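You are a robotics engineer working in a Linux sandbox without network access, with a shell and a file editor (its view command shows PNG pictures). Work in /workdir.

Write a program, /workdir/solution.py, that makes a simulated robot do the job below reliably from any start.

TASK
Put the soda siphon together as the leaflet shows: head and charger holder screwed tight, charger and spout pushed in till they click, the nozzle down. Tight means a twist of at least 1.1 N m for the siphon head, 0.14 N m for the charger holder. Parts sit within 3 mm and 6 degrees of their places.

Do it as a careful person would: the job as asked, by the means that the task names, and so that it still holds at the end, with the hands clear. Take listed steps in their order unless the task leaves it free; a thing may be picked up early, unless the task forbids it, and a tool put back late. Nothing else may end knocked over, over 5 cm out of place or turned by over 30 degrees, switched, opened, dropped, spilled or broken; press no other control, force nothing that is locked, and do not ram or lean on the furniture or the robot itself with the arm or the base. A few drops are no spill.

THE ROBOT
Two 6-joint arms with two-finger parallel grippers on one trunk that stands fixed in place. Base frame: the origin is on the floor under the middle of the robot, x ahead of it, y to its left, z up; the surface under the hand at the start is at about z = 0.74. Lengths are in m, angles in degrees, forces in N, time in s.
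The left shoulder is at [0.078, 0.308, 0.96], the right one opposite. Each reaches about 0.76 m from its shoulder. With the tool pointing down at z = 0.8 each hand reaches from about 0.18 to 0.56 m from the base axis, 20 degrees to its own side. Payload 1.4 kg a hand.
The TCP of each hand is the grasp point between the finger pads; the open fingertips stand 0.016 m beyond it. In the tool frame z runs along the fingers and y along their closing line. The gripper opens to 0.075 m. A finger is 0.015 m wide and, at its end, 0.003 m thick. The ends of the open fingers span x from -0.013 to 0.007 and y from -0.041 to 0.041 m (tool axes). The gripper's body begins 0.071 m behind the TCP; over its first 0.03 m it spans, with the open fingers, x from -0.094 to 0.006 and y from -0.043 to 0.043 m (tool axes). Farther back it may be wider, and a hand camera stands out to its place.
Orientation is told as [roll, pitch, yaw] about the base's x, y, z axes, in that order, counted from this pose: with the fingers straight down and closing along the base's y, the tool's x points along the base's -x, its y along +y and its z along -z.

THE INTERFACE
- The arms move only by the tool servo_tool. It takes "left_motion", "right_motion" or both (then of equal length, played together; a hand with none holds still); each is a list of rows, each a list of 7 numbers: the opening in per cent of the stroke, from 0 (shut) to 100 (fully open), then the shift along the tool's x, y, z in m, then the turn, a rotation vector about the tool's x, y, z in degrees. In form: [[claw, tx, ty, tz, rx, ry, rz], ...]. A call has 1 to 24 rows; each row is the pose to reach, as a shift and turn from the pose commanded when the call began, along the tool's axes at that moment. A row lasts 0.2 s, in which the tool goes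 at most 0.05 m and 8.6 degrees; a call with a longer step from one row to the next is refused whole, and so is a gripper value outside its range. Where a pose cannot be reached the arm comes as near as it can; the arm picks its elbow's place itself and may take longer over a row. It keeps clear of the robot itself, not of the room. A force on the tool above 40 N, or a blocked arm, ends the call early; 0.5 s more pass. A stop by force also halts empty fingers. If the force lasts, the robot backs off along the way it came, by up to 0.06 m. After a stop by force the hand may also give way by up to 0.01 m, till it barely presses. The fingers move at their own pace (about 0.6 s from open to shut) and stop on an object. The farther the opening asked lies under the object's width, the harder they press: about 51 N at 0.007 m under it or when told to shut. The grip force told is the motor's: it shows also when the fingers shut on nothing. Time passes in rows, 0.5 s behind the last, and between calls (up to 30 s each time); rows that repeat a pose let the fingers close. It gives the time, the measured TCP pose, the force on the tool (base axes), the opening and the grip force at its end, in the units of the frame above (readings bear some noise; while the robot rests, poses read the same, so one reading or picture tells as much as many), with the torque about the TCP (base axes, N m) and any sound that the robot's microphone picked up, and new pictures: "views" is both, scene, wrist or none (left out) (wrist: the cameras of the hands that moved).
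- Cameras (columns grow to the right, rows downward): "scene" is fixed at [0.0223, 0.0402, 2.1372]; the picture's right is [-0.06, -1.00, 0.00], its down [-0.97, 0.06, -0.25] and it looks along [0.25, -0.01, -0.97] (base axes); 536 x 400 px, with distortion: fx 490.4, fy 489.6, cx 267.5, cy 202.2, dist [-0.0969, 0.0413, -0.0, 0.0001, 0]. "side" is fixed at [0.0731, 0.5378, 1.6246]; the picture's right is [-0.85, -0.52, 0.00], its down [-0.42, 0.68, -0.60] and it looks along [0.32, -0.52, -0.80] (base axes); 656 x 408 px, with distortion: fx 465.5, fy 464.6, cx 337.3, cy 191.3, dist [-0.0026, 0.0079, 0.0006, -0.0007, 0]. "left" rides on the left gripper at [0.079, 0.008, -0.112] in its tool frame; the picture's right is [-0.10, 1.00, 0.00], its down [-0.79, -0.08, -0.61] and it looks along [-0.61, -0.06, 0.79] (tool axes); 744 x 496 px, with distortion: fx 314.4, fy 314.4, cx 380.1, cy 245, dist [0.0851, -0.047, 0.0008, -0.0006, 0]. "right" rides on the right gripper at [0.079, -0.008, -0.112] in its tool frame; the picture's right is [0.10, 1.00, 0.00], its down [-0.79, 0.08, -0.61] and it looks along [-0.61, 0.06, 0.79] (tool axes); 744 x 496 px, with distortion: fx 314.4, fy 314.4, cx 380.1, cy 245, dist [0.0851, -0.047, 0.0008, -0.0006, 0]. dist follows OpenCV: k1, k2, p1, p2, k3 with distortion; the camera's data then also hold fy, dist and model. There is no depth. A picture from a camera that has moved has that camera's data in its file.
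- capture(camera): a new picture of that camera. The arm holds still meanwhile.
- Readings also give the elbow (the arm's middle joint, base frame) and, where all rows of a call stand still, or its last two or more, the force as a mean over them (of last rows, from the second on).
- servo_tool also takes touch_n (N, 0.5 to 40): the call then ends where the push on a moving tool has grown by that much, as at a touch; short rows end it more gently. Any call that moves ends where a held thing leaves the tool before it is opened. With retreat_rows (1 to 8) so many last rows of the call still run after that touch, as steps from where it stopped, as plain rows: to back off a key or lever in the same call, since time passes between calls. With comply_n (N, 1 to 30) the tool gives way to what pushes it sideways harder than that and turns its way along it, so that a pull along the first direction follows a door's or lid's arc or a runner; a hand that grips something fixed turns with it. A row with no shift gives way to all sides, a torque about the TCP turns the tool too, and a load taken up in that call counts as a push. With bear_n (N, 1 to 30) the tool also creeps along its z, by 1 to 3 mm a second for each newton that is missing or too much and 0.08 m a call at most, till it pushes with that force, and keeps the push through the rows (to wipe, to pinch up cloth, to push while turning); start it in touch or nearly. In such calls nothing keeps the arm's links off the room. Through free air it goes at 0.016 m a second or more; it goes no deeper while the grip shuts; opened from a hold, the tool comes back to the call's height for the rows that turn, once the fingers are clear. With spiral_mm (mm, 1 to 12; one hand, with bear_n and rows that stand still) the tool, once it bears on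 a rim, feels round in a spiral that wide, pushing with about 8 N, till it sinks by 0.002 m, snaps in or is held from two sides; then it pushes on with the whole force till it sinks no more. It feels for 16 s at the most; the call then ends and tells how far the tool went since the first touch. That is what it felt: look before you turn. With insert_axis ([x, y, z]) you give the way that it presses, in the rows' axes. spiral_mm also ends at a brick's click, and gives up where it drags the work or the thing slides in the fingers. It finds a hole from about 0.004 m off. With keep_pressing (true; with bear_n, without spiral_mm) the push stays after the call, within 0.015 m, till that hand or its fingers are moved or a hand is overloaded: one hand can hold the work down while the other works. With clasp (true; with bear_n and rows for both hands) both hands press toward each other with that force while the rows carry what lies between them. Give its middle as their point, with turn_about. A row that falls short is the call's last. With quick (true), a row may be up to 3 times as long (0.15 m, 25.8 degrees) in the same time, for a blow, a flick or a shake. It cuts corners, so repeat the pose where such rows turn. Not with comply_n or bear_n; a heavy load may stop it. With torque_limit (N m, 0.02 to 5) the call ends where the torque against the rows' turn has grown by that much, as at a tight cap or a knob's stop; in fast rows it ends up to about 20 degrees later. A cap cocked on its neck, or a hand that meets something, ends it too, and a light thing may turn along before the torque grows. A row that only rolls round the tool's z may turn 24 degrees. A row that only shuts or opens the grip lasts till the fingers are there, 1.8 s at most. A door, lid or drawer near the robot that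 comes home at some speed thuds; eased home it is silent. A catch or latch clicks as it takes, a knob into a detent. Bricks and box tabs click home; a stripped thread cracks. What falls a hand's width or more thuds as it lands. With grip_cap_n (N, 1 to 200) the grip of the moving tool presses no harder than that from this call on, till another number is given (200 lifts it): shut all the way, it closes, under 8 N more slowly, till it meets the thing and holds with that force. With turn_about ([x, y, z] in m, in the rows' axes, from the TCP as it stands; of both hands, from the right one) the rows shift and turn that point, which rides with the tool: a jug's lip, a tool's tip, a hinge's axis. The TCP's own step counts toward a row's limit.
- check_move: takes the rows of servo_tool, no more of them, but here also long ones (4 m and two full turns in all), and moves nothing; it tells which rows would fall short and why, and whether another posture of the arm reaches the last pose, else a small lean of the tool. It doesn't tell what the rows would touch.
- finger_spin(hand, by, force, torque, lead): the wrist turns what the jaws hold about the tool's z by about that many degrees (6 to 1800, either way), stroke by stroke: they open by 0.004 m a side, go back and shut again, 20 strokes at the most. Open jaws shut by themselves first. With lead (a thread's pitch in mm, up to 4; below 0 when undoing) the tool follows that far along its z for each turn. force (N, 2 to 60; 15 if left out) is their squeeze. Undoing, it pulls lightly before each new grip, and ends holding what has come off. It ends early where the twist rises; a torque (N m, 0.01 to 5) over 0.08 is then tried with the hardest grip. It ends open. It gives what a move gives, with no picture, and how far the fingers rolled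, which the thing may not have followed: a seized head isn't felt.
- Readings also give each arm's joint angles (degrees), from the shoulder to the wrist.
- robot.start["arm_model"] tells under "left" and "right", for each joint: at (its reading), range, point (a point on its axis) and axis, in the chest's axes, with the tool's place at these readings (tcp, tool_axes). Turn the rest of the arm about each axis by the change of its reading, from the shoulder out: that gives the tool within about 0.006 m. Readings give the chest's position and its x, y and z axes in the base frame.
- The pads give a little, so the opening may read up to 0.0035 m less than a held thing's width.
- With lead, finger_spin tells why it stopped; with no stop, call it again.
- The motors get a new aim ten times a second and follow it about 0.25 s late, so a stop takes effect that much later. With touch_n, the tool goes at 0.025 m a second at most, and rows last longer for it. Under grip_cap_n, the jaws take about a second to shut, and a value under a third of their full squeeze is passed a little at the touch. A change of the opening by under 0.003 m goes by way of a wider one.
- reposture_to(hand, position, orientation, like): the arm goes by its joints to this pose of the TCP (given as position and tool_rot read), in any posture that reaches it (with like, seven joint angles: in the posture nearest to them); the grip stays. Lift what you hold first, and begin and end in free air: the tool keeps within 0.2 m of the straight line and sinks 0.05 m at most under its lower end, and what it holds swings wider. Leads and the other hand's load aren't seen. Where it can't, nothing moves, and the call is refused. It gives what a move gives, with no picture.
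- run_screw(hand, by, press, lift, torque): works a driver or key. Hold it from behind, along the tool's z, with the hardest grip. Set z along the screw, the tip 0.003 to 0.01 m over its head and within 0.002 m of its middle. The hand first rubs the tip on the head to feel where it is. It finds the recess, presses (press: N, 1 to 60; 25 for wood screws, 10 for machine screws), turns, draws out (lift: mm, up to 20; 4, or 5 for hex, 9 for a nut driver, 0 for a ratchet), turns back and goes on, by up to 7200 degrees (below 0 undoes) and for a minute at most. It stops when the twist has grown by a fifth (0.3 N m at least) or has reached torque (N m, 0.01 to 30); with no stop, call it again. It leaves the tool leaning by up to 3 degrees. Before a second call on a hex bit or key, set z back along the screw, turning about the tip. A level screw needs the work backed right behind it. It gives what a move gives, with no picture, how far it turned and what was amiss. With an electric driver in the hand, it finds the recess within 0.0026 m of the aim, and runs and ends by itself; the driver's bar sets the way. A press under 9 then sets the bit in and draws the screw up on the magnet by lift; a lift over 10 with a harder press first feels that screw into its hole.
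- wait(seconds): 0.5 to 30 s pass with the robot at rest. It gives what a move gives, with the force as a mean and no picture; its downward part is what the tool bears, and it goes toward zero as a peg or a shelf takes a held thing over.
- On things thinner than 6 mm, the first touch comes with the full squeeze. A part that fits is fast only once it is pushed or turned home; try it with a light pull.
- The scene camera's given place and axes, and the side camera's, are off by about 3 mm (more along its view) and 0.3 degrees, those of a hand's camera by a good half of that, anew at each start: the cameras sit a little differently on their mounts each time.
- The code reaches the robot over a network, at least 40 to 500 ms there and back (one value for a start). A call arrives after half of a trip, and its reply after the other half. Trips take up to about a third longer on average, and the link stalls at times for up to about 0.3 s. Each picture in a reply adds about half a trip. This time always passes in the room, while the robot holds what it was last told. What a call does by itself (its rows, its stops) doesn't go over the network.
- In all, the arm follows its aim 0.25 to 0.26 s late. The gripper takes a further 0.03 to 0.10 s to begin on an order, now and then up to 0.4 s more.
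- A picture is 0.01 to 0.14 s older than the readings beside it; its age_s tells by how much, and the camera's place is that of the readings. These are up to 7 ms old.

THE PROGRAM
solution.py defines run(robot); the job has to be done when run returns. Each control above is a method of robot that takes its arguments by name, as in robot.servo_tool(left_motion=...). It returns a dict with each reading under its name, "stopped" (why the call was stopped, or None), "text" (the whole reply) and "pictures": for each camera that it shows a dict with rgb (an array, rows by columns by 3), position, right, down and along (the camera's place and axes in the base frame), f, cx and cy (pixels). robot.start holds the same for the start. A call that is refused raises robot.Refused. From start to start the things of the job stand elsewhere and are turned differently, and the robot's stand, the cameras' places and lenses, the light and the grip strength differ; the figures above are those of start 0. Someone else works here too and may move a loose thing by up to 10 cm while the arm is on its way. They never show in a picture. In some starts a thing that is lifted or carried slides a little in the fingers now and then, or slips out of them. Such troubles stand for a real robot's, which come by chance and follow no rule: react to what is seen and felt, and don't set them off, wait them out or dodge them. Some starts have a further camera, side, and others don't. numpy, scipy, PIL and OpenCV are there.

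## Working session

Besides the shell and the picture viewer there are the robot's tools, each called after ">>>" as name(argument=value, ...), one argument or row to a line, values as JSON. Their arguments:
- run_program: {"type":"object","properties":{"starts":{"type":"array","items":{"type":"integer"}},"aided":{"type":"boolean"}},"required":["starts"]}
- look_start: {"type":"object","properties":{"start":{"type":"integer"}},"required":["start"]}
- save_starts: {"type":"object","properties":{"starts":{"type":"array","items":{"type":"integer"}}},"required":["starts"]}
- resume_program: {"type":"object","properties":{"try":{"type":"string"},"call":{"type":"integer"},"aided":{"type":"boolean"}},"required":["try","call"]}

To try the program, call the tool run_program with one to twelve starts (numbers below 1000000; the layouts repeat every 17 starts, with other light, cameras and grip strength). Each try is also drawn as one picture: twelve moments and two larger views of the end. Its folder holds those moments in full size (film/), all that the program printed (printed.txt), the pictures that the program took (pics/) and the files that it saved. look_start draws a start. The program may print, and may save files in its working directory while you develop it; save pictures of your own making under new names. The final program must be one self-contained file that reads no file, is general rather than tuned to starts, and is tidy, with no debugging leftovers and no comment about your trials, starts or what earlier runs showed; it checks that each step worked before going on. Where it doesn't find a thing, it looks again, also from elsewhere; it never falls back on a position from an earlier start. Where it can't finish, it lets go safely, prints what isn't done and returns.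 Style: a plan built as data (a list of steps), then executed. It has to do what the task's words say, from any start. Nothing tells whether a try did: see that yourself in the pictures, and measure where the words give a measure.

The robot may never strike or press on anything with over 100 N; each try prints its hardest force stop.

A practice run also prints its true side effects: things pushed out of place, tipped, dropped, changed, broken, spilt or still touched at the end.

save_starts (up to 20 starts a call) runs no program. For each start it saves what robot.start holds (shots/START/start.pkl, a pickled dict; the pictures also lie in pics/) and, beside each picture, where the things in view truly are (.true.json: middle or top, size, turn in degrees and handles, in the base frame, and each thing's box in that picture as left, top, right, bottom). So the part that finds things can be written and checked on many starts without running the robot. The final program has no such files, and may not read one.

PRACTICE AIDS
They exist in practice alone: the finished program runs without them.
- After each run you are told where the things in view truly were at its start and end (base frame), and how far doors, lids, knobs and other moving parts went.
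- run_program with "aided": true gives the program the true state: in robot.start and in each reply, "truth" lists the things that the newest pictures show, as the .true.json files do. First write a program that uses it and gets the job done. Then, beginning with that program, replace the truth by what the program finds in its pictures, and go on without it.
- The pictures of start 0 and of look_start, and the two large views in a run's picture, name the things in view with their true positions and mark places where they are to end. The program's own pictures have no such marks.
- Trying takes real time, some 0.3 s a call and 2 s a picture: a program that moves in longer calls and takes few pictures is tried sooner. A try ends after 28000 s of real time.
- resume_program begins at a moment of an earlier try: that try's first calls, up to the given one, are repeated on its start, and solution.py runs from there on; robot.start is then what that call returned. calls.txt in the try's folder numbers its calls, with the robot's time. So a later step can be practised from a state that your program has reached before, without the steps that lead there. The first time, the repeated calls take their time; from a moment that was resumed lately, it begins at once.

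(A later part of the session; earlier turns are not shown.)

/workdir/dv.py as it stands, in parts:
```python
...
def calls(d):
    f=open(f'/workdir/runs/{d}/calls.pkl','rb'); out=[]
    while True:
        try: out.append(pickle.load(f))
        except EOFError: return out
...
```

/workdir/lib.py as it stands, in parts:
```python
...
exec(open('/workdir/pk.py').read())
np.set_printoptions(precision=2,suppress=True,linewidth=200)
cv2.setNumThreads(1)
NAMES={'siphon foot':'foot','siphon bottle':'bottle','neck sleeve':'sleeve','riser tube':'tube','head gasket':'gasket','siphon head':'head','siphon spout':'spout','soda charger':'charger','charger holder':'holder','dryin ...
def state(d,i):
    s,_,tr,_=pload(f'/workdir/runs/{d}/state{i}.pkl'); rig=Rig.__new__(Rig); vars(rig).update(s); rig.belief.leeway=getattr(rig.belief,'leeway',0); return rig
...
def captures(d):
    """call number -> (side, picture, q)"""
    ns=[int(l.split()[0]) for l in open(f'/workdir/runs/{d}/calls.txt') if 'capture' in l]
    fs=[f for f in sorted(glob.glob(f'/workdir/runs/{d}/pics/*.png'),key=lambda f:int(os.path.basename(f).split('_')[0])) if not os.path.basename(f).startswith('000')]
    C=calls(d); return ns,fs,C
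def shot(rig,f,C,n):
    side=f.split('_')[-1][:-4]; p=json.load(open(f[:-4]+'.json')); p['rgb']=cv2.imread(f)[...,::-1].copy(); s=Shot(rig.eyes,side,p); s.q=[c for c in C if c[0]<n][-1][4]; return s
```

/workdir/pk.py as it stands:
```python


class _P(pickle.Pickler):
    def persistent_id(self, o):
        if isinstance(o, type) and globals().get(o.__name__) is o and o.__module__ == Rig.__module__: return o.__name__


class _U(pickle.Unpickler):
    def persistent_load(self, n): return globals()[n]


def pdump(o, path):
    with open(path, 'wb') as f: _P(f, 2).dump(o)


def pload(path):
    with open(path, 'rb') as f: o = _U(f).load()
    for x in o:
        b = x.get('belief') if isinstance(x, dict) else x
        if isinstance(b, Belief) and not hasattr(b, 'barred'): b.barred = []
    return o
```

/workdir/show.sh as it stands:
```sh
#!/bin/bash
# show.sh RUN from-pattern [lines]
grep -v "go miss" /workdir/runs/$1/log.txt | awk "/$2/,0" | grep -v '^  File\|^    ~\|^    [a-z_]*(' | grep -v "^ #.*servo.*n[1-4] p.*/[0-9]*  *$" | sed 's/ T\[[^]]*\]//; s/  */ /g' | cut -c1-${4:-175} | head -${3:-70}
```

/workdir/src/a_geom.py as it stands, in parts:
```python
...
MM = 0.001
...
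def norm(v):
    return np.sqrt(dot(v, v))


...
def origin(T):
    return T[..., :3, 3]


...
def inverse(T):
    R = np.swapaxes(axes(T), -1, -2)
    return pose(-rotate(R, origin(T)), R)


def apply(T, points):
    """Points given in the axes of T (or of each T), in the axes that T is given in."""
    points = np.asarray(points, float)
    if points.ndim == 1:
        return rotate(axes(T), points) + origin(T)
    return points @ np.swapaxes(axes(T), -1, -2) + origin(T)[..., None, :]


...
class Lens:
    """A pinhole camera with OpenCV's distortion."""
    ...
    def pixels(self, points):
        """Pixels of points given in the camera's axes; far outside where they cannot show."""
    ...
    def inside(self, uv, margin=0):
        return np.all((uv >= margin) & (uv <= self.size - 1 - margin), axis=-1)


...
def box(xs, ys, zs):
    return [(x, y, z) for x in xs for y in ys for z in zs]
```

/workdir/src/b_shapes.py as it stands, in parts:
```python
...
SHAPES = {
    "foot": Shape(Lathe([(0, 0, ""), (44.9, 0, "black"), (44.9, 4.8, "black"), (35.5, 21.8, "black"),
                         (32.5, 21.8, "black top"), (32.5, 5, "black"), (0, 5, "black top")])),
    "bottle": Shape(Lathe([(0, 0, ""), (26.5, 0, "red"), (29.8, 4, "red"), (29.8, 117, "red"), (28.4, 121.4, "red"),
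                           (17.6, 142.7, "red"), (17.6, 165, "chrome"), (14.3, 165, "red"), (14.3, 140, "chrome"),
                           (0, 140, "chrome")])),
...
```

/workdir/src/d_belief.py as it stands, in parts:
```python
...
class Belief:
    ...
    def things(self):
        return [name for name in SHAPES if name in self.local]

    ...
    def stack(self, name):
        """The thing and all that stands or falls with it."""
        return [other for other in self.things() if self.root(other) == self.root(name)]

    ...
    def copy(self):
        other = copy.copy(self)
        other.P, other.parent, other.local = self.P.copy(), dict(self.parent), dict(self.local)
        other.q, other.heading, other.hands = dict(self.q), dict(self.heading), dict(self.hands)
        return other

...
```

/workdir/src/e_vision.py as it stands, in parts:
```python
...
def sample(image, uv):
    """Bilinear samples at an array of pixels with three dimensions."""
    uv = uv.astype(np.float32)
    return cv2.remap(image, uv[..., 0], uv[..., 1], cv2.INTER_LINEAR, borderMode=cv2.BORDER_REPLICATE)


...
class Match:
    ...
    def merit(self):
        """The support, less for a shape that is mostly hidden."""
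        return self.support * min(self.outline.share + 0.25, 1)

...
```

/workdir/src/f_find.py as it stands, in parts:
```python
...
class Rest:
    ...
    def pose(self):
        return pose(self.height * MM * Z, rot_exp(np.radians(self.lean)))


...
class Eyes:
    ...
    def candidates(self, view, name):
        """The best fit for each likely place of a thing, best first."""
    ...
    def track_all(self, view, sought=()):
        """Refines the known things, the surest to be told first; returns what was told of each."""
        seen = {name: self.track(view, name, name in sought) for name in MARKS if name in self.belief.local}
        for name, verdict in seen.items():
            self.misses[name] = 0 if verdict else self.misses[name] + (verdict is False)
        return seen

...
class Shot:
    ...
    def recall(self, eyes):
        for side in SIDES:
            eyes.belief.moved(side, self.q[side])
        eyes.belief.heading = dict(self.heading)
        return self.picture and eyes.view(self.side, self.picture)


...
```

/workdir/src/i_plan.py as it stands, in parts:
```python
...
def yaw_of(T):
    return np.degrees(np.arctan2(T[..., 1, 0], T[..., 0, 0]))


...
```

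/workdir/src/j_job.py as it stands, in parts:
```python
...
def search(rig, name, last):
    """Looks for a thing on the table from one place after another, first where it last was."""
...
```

```bash
cd /workdir; cat runs/03[13]_*/log.txt | grep -B2 "trim True" | grep "^ #.*servo" | python3 -c "
import sys,re,numpy as np
F=[np.linalg.norm(np.fromstring(re.search(r'F\[([^]]*)\]',l)[1],sep=' ')) for l in sys.stdin]; print(len(F),np.percentile(F,[50,90,99,99.7,100]))"; echo 51; ./show.sh 033_start51 "DROP sleeve" 400 190 | grep "TAKE\|^!!\|^==\|PUSH\|in hand" | awk '!/in hand/ || (n++%6==3)' | head -30; echo 56;  ./show.sh 033_start56 "DROP bottle" 400 170 | grep "TAKE\|^!!\|^==\|PUSH\|in hand" | head -30
```

```text
660 [ 4.33068736  8.23310002 10.23532452 10.84422982 12.14042833]
51
!! DROP sleeve [494.5 24.9 773.8]
!! TROUBLE after call 83: the sleeve has slipped out of the fingers < fit take go follow play feel_grips
 TAKE sleeve right cost 5.0 grip (0, 0, 53) tilt 75 up 1.0
 sleeve in hand [-49.5 0.6 26.5] ax [ 55. -0.7 -16. ] to seat [ 0.3 0.1 56.4] 0.1deg sd [0.5 0.5 0.7] ERR [-0.4 0.2 -0.1] tilt 0/0
 PUSH sleeve calls 1 miss [-0.4 -0.4 0.6] to seat [ 0.4 -0.3 42.6]
 PUSH sleeve calls 5 miss [ 1.6 -0.8 6.9] to seat [ 1.1 1.6 10.8]
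!! TROUBLE after call 121: the sleeve does not go in < fit insert enter push
 sleeve in hand [-49.4 0.6 26.6] ax [ 55. -0.7 -16.1] to seat [-2.3 -2.5 85. ] 0.7deg sd [0.8 0.6 1.1] ERR [0.5 0.8 1.5] tilt 1/1
 PUSH sleeve calls 1 miss [ 0.2 -0.1 0.5] to seat [ 0. 0.3 42.5]
 PUSH sleeve calls 5 miss [2.3 0.7 8.1] to seat [-0.5 2. 12.2]
 sleeve in hand [-49.3 0.7 26.5] ax [ 55. -0.8 -16.1] to seat [-2. -1.3 67.2] 3.1deg sd [1. 1.1 2.6] ERR [1. 0. 3.7] tilt 4/3
!! TROUBLE after call 139: the sleeve does not go in < fit insert enter push
 PUSH sleeve calls 1 miss [-0.1 -0.3 0.4] to seat [ 0.3 -0. 42.4]
 sleeve in hand [-49.4 0.5 26.8] ax [ 55. -0.6 -16.2] to seat [ 0.3 -0. 42.5] 0.3deg sd [1. 0.8 0.7] ERR [ 1.5 -1.3 3. ] tilt 1/1
 PUSH sleeve calls 5 miss [ 3.3 -0.1 6.7] to seat [ 0.6 3.1 10.7]
!! TROUBLE after call 158: the sleeve does not go in < fit insert enter push
 sleeve in hand [-49.2 0.4 26.9] ax [ 54.9 -0.5 -16.4] to seat [ 0.3 -0.5 52.6] 0.7deg sd [0.5 0.5 0.9] ERR [-0.6 1. 2.1] tilt 1/1
 PUSH sleeve calls 1 miss [ 1.1 -0. 1. ] to seat [-0.2 1.1 43. ]
 PUSH sleeve calls 5 miss [2.3 1. 7.4] to seat [-0.8 2.1 11.5]
!! TROUBLE after call 176: the sleeve does not go in < fit insert enter push
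 sleeve in hand [-49.5 0.6 27.2] ax [ 54.9 -0.7 -16.3] to seat [-71.5 124.9 -66.2] 85.3deg sd [12.8 7.2 0.9] ERR [ 1.9 -0.4 0.3] tilt 85/85
 TAKE sleeve right cost 2.9 grip (0, 0, 53) tilt 60 up 0.9
 PUSH sleeve calls 1 miss [ 1.3 -0.3 -0.8] to seat [-0.3 1.3 41.2]
 sleeve in hand [-45.8 1.6 37.6] ax [ 49. -2. -29.6] to seat [-0.1 0.9 41.3] 0.3deg sd [1. 0.8 0.7] ERR [0.3 0.7 0.8] tilt 0/0
 PUSH sleeve calls 1 miss [1.5 0.3 4.5] to seat [-0.7 1.3 8.5]
== step 4 fit ['tube'] after call 215 real 612s cpu 80
 TAKE tube left cost 3.0 grip (0, 0, 152.5) tilt 60 up 0.9
 tube in hand [-133.5 0.8 86.9] ax [ 49.6 -0.3 -28.7] to seat [ 0.5 -0.5 150.8] 0.5deg sd [0.6 0.7 1. ] ERR [-0.6 0.2 0.3] tilt 1/1
 PUSH tube calls 1 miss [-0.1 0.4 2.8] to seat [ 0.4 0.1 144.8]
 PUSH tube calls 2 miss [-0.1 0.9 2. ] to seat [ 0.9 0. 11. ]
56
!! DROP bottle [515.6 127.8 774.8]
!! TROUBLE after call 46: the bottle has slipped out of the fingers < fit take go follow play feel_grips
 TAKE bottle left cost 6.0 grip (0, 0, 85) tilt 60 up 0.9
!! TROUBLE after call 60: the bottle has slipped out of the fingers < fit take go follow play feel_grips
 TAKE bottle left cost 8.5 grip (0, 0, 85) tilt 75 up -1.0
 bottle in hand [81.8 -0.2 23.6] ax [-55.3 -0. -15.1] to seat [-187.2 67.3 39.6] 83.8deg sd [ 5.8 15.9 1.1] ERR [39.9 -8.5 6.6] tilt 84/96
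 bottle in hand [81. -0.7 26.4] ax [-54.5 0.1 -17.7] to seat [-4.4 -4.4 40.9] 2.3deg sd [3. 2.7 0.9] ERR [ 1. 0.2 36.5] tilt 2/178
 bottle in hand [81. -0.7 26.4] ax [-54.5 0.1 -17.7] to seat [-4.9 -4.5 40.2] 2.4deg sd [1.6 1.1 0.9] ERR [ 1.9 0.6 36.7] tilt 2/178
 bottle in hand [81. -0.7 26.4] ax [-54.5 0.1 -17.7] to seat [ 5.2 -6.3 35.2] 1.8deg sd [1.7 1.1 0.9] ERR [ 1.3 -2.3 34.8] tilt 2/175
 bottle in hand [81.8 -1.6 21.3] ax [-55.3 0.8 -15.1] to seat [ 0.5 -6.7 35.9] 2.2deg sd [1.6 1. 0.9] ERR [ 0.5 -1.4 35.5] tilt 2/175
 bottle in hand [81.8 -1.6 21.3] ax [-55.3 0.8 -15.1] to seat [ 1.7 -5.8 36.2] 1.7deg sd [1.6 1. 0.9] ERR [ 1.1 -1.1 35.8] tilt 2/176
 bottle in hand [81.8 -1.6 21.3] ax [-55.3 0.8 -15.1] to seat [ 9.9 -5.1 35.1] 2.2deg sd [1.6 1.4 1. ] ERR [ 1.7 -2.9 33.7] tilt 2/174
 bottle in hand [82.6 -2.3 15. ] ax [-56.2 1.3 -11.2] to seat [ 3.9 -5.8 35.7] 1.8deg sd [1.6 1.1 1. ] ERR [ 1.4 -2.7 34.3] tilt 2/174
 bottle in hand [82.6 -2.3 15. ] ax [-56.2 1.3 -11.2] to seat [ 4.7 -5. 35.9] 1.5deg sd [1.6 1.2 1. ] ERR [ 0.8 -3. 34.5] tilt 2/174
 bottle in hand [82.6 -2.3 15. ] ax [-56.2 1.3 -11.2] to seat [ 8.6 -4.3 35. ] 2.6deg sd [1.6 1.4 1. ] ERR [ 1.4 -1.8 34.5] tilt 3/176
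 bottle in hand [83.4 -2.2 10.1] ax [-56.7 1.3 -8.2] to seat [ 4.3 -4.1 35. ] 1.0deg sd [1.5 1.2 1. ] ERR [ 1.5 -1.8 34.6] tilt 1/176
 bottle in hand [83.4 -2.2 10.1] ax [-56.7 1.3 -8.2] to seat [ 5.6 -5.2 34.4] 2.7deg sd [1.4 1.1 1.1] ERR [-0.4 -0.4 33.9] tilt 3/177
 bottle in hand [83.2 -1.2 4.2] ax [-57.1 0.7 -4.8] to seat [ 0.1 -4.1 35.2] 1.7deg sd [1.3 0.9 1. ] ERR [-0.6 -0.8 34.8] tilt 2/177
 bottle in hand [83.2 -1.2 4.2] ax [-57.1 0.7 -4.8] to seat [ 6.9 -3.5 34.7] 2.7deg sd [1.3 1.1 1. ] ERR [-0.7 -0.9 34.2] tilt 3/177
 bottle in hand [83.2 -1.1 -2.5] ax [-57.3 0.7 -0.5] to seat [ 0.7 -2.9 34.9] 1.6deg sd [1.2 0.9 1.1] ERR [ 0.4 -0.8 34.5] tilt 2/177
!! TROUBLE after call 101: the left hand cannot reach its goal < fit insert go line
 bottle in hand [82.6 -0.6 -3.6] ax [-57.3 0.3 0.4] to seat [-142.6 -71.5 48.6] 90.6deg sd [ 6.7 13.2 1.1] ERR [21.7 82.1 0.9] tilt 91/89
 TAKE bottle left cost 6.0 grip (0, 0, 85) tilt 60 up -0.9
 bottle in hand [73.4 -1.6 44.7] ax [-48.8 1.1 -30. ] to seat [-130.6 -70. 60.1] 88.6deg sd [ 6.5 12.1 1. ] ERR [24.4 86.2 2.3] tilt 89/91
 bottle in hand [72.6 -2.2 46.1] ax [-48.2 1.5 -31. ] to seat [-2.3 1.9 47.5] 0.6deg sd [2.8 2.8 0.8] ERR [-11. 64.1 43.1] tilt 1/179
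 bottle in hand [72.6 -2.2 46.1] ax [-48.2 1.5 -31. ] to seat [-1.8 2. 47.6] 0.6deg sd [2.8 2.8 0.8] ERR [-10.8 63.7 43.2] tilt 1/179
 bottle in hand [72.6 -2.2 46.1] ax [-48.2 1.5 -31. ] to seat [ 0.5 -0.4 36.2] 0.8deg sd [2.8 2.8 0.8] ERR [-11.4 62.2 40.8] tilt 1/179
 bottle in hand [72.9 -2.1 45.6] ax [-48.3 1.4 -30.8] to seat [ 0.3 -0.3 37.1] 0.7deg sd [2.8 2.8 0.7] ERR [-11.5 62.3 41.7] tilt 1/179
 bottle in hand [83.5 -2.5 11.8] ax [-55.8 1.3 -12.9] to seat [-24.1 22.9 45.8] 18.6deg sd [3.7 3.8 1.6] ERR [-9. 69.1 46.1] tilt 19/179
 bottle in hand [ 79.8 -3.5 -21.7] ax [-56.8 1.7 7.2] to seat [-20.4 17.5 45.6] 18.0deg sd [3.4 3.7 1.6] ERR [-8.9 73. 46.2] tilt 18/177
```

```bash
cd /workdir; grep "TAKE\|^!!\|^==" runs/033_start67/log.txt | sed 's/  */ /g' | cut -c1-130 | awk 'NR<=4 || /DROP|TROUB|step (9|10|8)/' | head -24; python3 - <<'E'
from lib import *
C=calls('033_start67'); last=None
for c in C:
    for t in c[3].get('truth') or []:
        if t['name']=='soda charger' and (last is None or np.linalg.norm(np.subtract(t['centre'],last))>0.002): last=t['centre']; print(c[0],last,t['tilt'])
import glob
f=sorted(glob.glob('runs/033_start67/state10_*'))[0]
rig=state('033_start67',f.split('state')[-1][:-4]); b=rig.belief
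for n in b.things(): 
    if not b.parent[n]: print(n,origin(b.pose(n))*1000,b.pose(n)[:3,2],yaw_of(b.pose(n)))
ims=[cv2.imread(x) for x in (sorted(glob.glob('runs/033_start67/v*.jpg'))[-3],'runs/033_start56/'+sorted(x for x in os.listdir('runs/033_start56') if x.endswith('jpg') and int(x[1:4])>60)[1])]
cv2.imwrite('v.png',cv2.resize(np.hstack(ims),None,fx=.45,fy=.45,interpolation=cv2.INTER_AREA))
E
```

```text
== step 0 survey [] after call 0 real 0s cpu 1
== step 1 place_foot [] after call 20 real 154s cpu 26
 TAKE gasket left cost 0.5 grip (0, 0, 3.6) tilt 0 up 0.0
 TAKE foot left cost 0.9 grip (0, 35.6, 16) tilt 14 up 0.0
!! TROUBLE after call 49: the foot is not where it was < place_foot move take grasp
!! DROP bottle [ 381.4 -163.9 776. ]
!! TROUBLE after call 86: the bottle has slipped out of the fingers < fit insert hover travel follow play feel_grips
!! TROUBLE after call 117: the bottle is nowhere to be seen < tidy_up find_all
!! DROP tube [478.6 89.5 781. ]
!! TROUBLE after call 219: the tube has slipped out of the fingers < fit take go follow play feel_grips
!! DROP head [ 431.4 -174.1 879.8]
!! TROUBLE after call 301: the head has slipped out of the fingers < fit insert hover travel follow play feel_grips
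== step 8 swivel [] after call 472 real 1348s cpu 225
== step 9 fit ['spout'] after call 487 real 1375s cpu 230
== step 10 fit ['charger'] after call 523 real 1432s cpu 236
!! TROUBLE after call 526: no hand can put the charger in another place < fit free_place
!! TROUBLE after call 540: no hand can put the charger in another place < fit free_place
!! TROUBLE after call 550: no hand can put the charger in another place < fit free_place free_place
!! TROUBLE after call 561: no hand can put the charger in another place < fit free_place free_place
!! TROUBLE after call 573: no hand can put the charger in another place < fit free_place free_place
!! TROUBLE after call 585: no hand can put the charger in another place < fit free_place free_place
!! TROUBLE after call 597: no hand can put the charger in another place < fit free_place free_place
!! TROUBLE after call 609: no hand can put the charger in another place < fit free_place free_place
!! TROUBLE after call 620: no hand can put the charger in another place < fit free_place free_place
1 [0.298, -0.162, 0.772] 0
85 [0.262, -0.123, 0.748] 88
foot [280.66 -51.94 740.26] [-0.  0.  1.] 49.73325051703876
charger [ 281.91 -137.67  747.33] [-0.76  0.65  0.03] 137.85653048098126
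holder [ 557.57 -331.04  739.94] [-0. -0.  1.] 0.00462499241479699
block [ 352.21 -304.57  739.79] [-0. -0.  1.] 89.96877696629308
leaflet [551. -60. 740.] [0. 0. 1.] 3.0000000000000004
```

View /workdir/v.png

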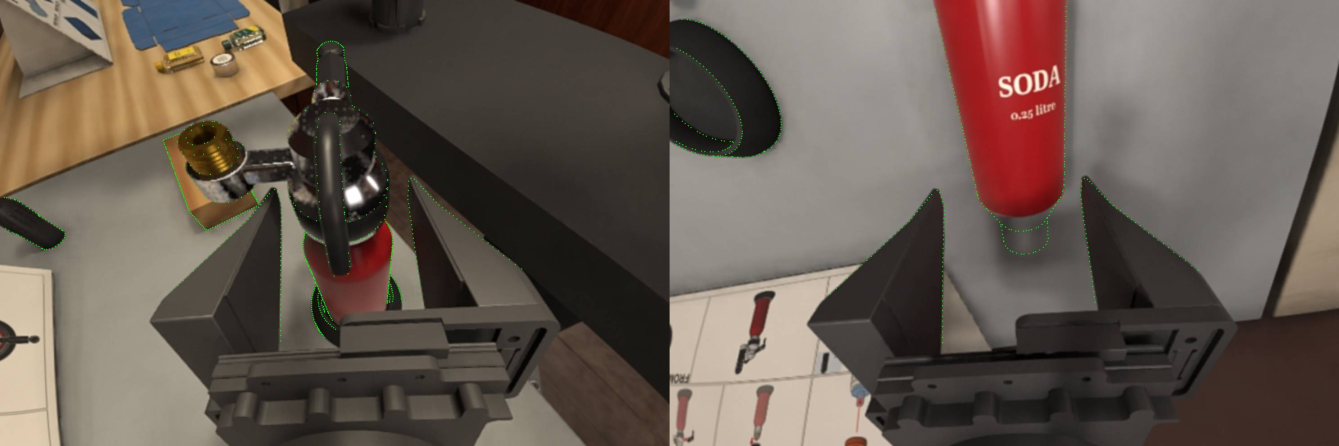

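```bash
cd /workdir; cat > t54.py <<'E'
# replay the candidates of a search: RUN STATE name first last
from lib import *
import sys
d,st,name,lo,hi=sys.argv[1:6]
rig=state(d,st); ns,fs,C=captures(d); b=rig.belief
for n,f in zip(ns,fs):
    if int(lo)<n<=int(hi):
        s=shot(rig,f,C,n); v=s.recall(rig.eyes); rig.eyes.track_all(v)
        tr=[t for c in C if c[0]<=n for t in c[3].get('truth') or [] if NAMES.get(t['name'])==name][-1]
        t=time.time(); ms=rig.eyes.candidates(v,name); print(n,s.side,'true',tr['centre'],tr['yaw'],tr['tilt'],f'{time.time()-t:.0f}s')
        for m in ms[:4]:
            T=b.pose(v.camera)@m.pose(); print(f'   {m.merit():.2f} share {m.outline.share:.2f}',apply(T,SHAPES[name].centre),'z',T[:3,2],'x',T[:3,0])
E
sed -i 's/precision=2,suppress/precision=3,suppress/' lib.py; python3 t54.py 033_start56 2_60 bottle 60 72; python3 t54.py 033_start66 9_426 spout 426 439
```

```text
63 left true [0.417, 0.147, 0.77] 78.0 90 2s
   0.64 share 0.92 [0.406 0.149 0.768] z [-0.981  0.194 -0.011] x [ 0.011 -0.003 -1.   ]
   0.52 share 0.82 [0.443 0.141 0.765] z [ 0.98  -0.195 -0.036] x [-0.036  0.004 -0.999]
   0.14 share 0.67 [0.394 0.152 0.823] z [0.001 0.001 1.   ] x [ 1.    -0.    -0.001]
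   0.02 share 0.54 [0.647 0.435 0.823] z [ 0. -0.  1.] x [ 1. -0. -0.]
65 left true [0.417, 0.147, 0.77] 78.0 90 2s
   0.50 share 1.00 [0.446 0.14  0.768] z [ 0.981 -0.194 -0.009] x [-0.009  0.    -1.   ]
   0.39 share 0.87 [0.397 0.15  0.767] z [-0.981  0.193 -0.022] x [ 0.021 -0.004 -1.   ]
   0.10 share 1.00 [0.364 0.162 0.823] z [ 0. -0.  1.] x [ 1.  0. -0.]
   0.07 share 0.84 [0.395 0.146 0.823] z [ 0. -0.  1.] x [ 1.  0. -0.]
67 left true [0.417, 0.147, 0.77] 78.0 90 2s
   0.45 share 0.95 [0.439 0.141 0.767] z [ 0.981 -0.195 -0.019] x [-0.019  0.002 -1.   ]
   0.43 share 0.84 [0.397 0.15  0.767] z [-0.982  0.186 -0.022] x [ 0.022 -0.004 -1.   ]
   0.14 share 0.83 [0.409 0.149 0.822] z [0.    0.002 1.   ] x [ 1. -0. -0.]
   0.11 share 0.99 [0.371 0.178 0.822] z [-0.001  0.     1.   ] x [1.    0.    0.001]
69 left true [0.417, 0.147, 0.77] 78.0 90 4s
   0.57 share 0.52 [0.447 0.14  0.768] z [ 0.982 -0.191 -0.012] x [-0.012  0.001 -1.   ]
   0.08 share 0.58 [ 0.557 -0.145  0.77 ] z [-0.299 -0.954 -0.003] x [ 0.001  0.003 -1.   ]
   0.04 share 1.00 [0.423 0.141 0.823] z [ 0.    -0.002  1.   ] x [ 1.  0. -0.]
   0.02 share 0.49 [0.615 0.292 0.822] z [-0.  0.  1.] x [1. 0. 0.]
71 left true [0.417, 0.147, 0.77] 78.0 90 3s
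   0.10 share 0.48 [0.434 0.132 0.77 ] z [ 0.989  0.146 -0.001] x [-0.001 -0.    -1.   ]
   0.03 share 0.80 [0.442 0.139 0.823] z [-0.002  0.001  1.   ] x [ 1.    -0.     0.002]
429 left true [0.428, -0.166, 0.757] -28.0 90 2s
   0.43 share 0.79 [ 0.41  -0.164  0.746] z [ 0.858 -0.469  0.208] x [-0.48  -0.877  0.002]
   0.34 share 0.56 [ 0.288 -0.395  0.786] z [0.94  0.27  0.207] x [ 0.279 -0.96  -0.013]
   0.32 share 0.47 [ 0.354 -0.586  0.746] z [0.634 0.745 0.208] x [ 0.762 -0.648 -0.002]
   0.32 share 1.00 [ 0.426 -0.172  0.746] z [-0.865  0.457  0.208] x [-0.468 -0.884  0.   ]
435 right true [0.428, -0.166, 0.757] -28.0 90 3s
   0.54 share 1.00 [ 0.422 -0.177  0.746] z [-0.851  0.482  0.207] x [-0.491 -0.871  0.007]
   0.54 share 1.00 [ 0.422 -0.177  0.746] z [-0.851  0.482  0.207] x [-0.491 -0.871  0.007]
   0.51 share 0.98 [ 0.406 -0.168  0.746] z [ 0.86  -0.465  0.207] x [-0.476 -0.879  0.001]
   0.51 share 0.98 [ 0.406 -0.168  0.746] z [ 0.86  -0.466  0.207] x [-0.476 -0.879  0.001]
437 right true [0.428, -0.166, 0.757] -28.0 90 2s
   0.33 share 0.78 [0.49  0.164 0.786] z [-0.668  0.714  0.21 ] x [0.732 0.681 0.011]
   0.31 share 0.64 [ 0.346 -0.061  0.746] z [ 0.226 -0.952  0.208] x [-0.973 -0.231  0.   ]
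   0.29 share 0.71 [ 0.363 -0.057  0.746] z [ 0.251 -0.945  0.208] x [0.966 0.257 0.   ]
   0.29 share 0.50 [0.476 0.136 0.786] z [-0.702 -0.681  0.208] x [-0.696  0.718 -0.001]
439 right true [0.428, -0.166, 0.757] -28.0 90 2s
   0.49 share 1.00 [ 0.421 -0.176  0.746] z [-0.855  0.474  0.209] x [-0.485 -0.875  0.003]
   0.48 share 1.00 [ 0.421 -0.176  0.746] z [-0.855  0.475  0.209] x [-0.485 -0.875  0.003]
   0.45 share 1.00 [ 0.405 -0.167  0.746] z [ 0.863 -0.461  0.208] x [-0.471 -0.882 -0.002]
   0.45 share 1.00 [ 0.405 -0.167  0.746] z [ 0.863 -0.461  0.208] x [-0.471 -0.882 -0.002]
```

```bash
cd /workdir; python3 - <<'E'
from lib import *
out=[]
for d,n in (('033_start66',470),('033_start54',None),('033_start64',None)):
    best=None
    for f in sorted(glob.glob(f'runs/{d}/v*.pkl'))[-70:]:
        b,w,grey,side,pic,jpg=pload(f)
        if 'block' not in b.local: continue
        lens=Lens(dict(pic,rgb=np.zeros((496,744,3)))); T=inverse(b.pose(side+' camera'))@b.pose('block')
        uv=lens.pixels(apply(T,np.array(box((-75,75),(-35,35),(40,)))*MM))
        if lens.inside(uv).all() and uv[:,1].max()<260:
            a=cv2.contourArea(cv2.convexHull(uv.astype(np.float32)))
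            if not best or a>best[0]: best=a,lens,T,jpg
    if best:
        _,lens,T,jpg=best; g=np.stack(np.meshgrid(np.arange(-80,80,.4),np.arange(-40,40,.4),[40.]),-1)[:,:,0]*MM
        im=sample(cv2.imdecode(jpg,1)[...,::-1].copy(),lens.pixels(apply(T,g)))
        for x,y in ((50.2,18),(-50.2,-18)): cv2.circle(im,(int((x+80)/.4),int((y+40)/.4)),2,(0,255,0),-1)
        out.append(im)
cv2.imwrite('v.png',np.hstack(out))
E
```

```text
(no output)
```

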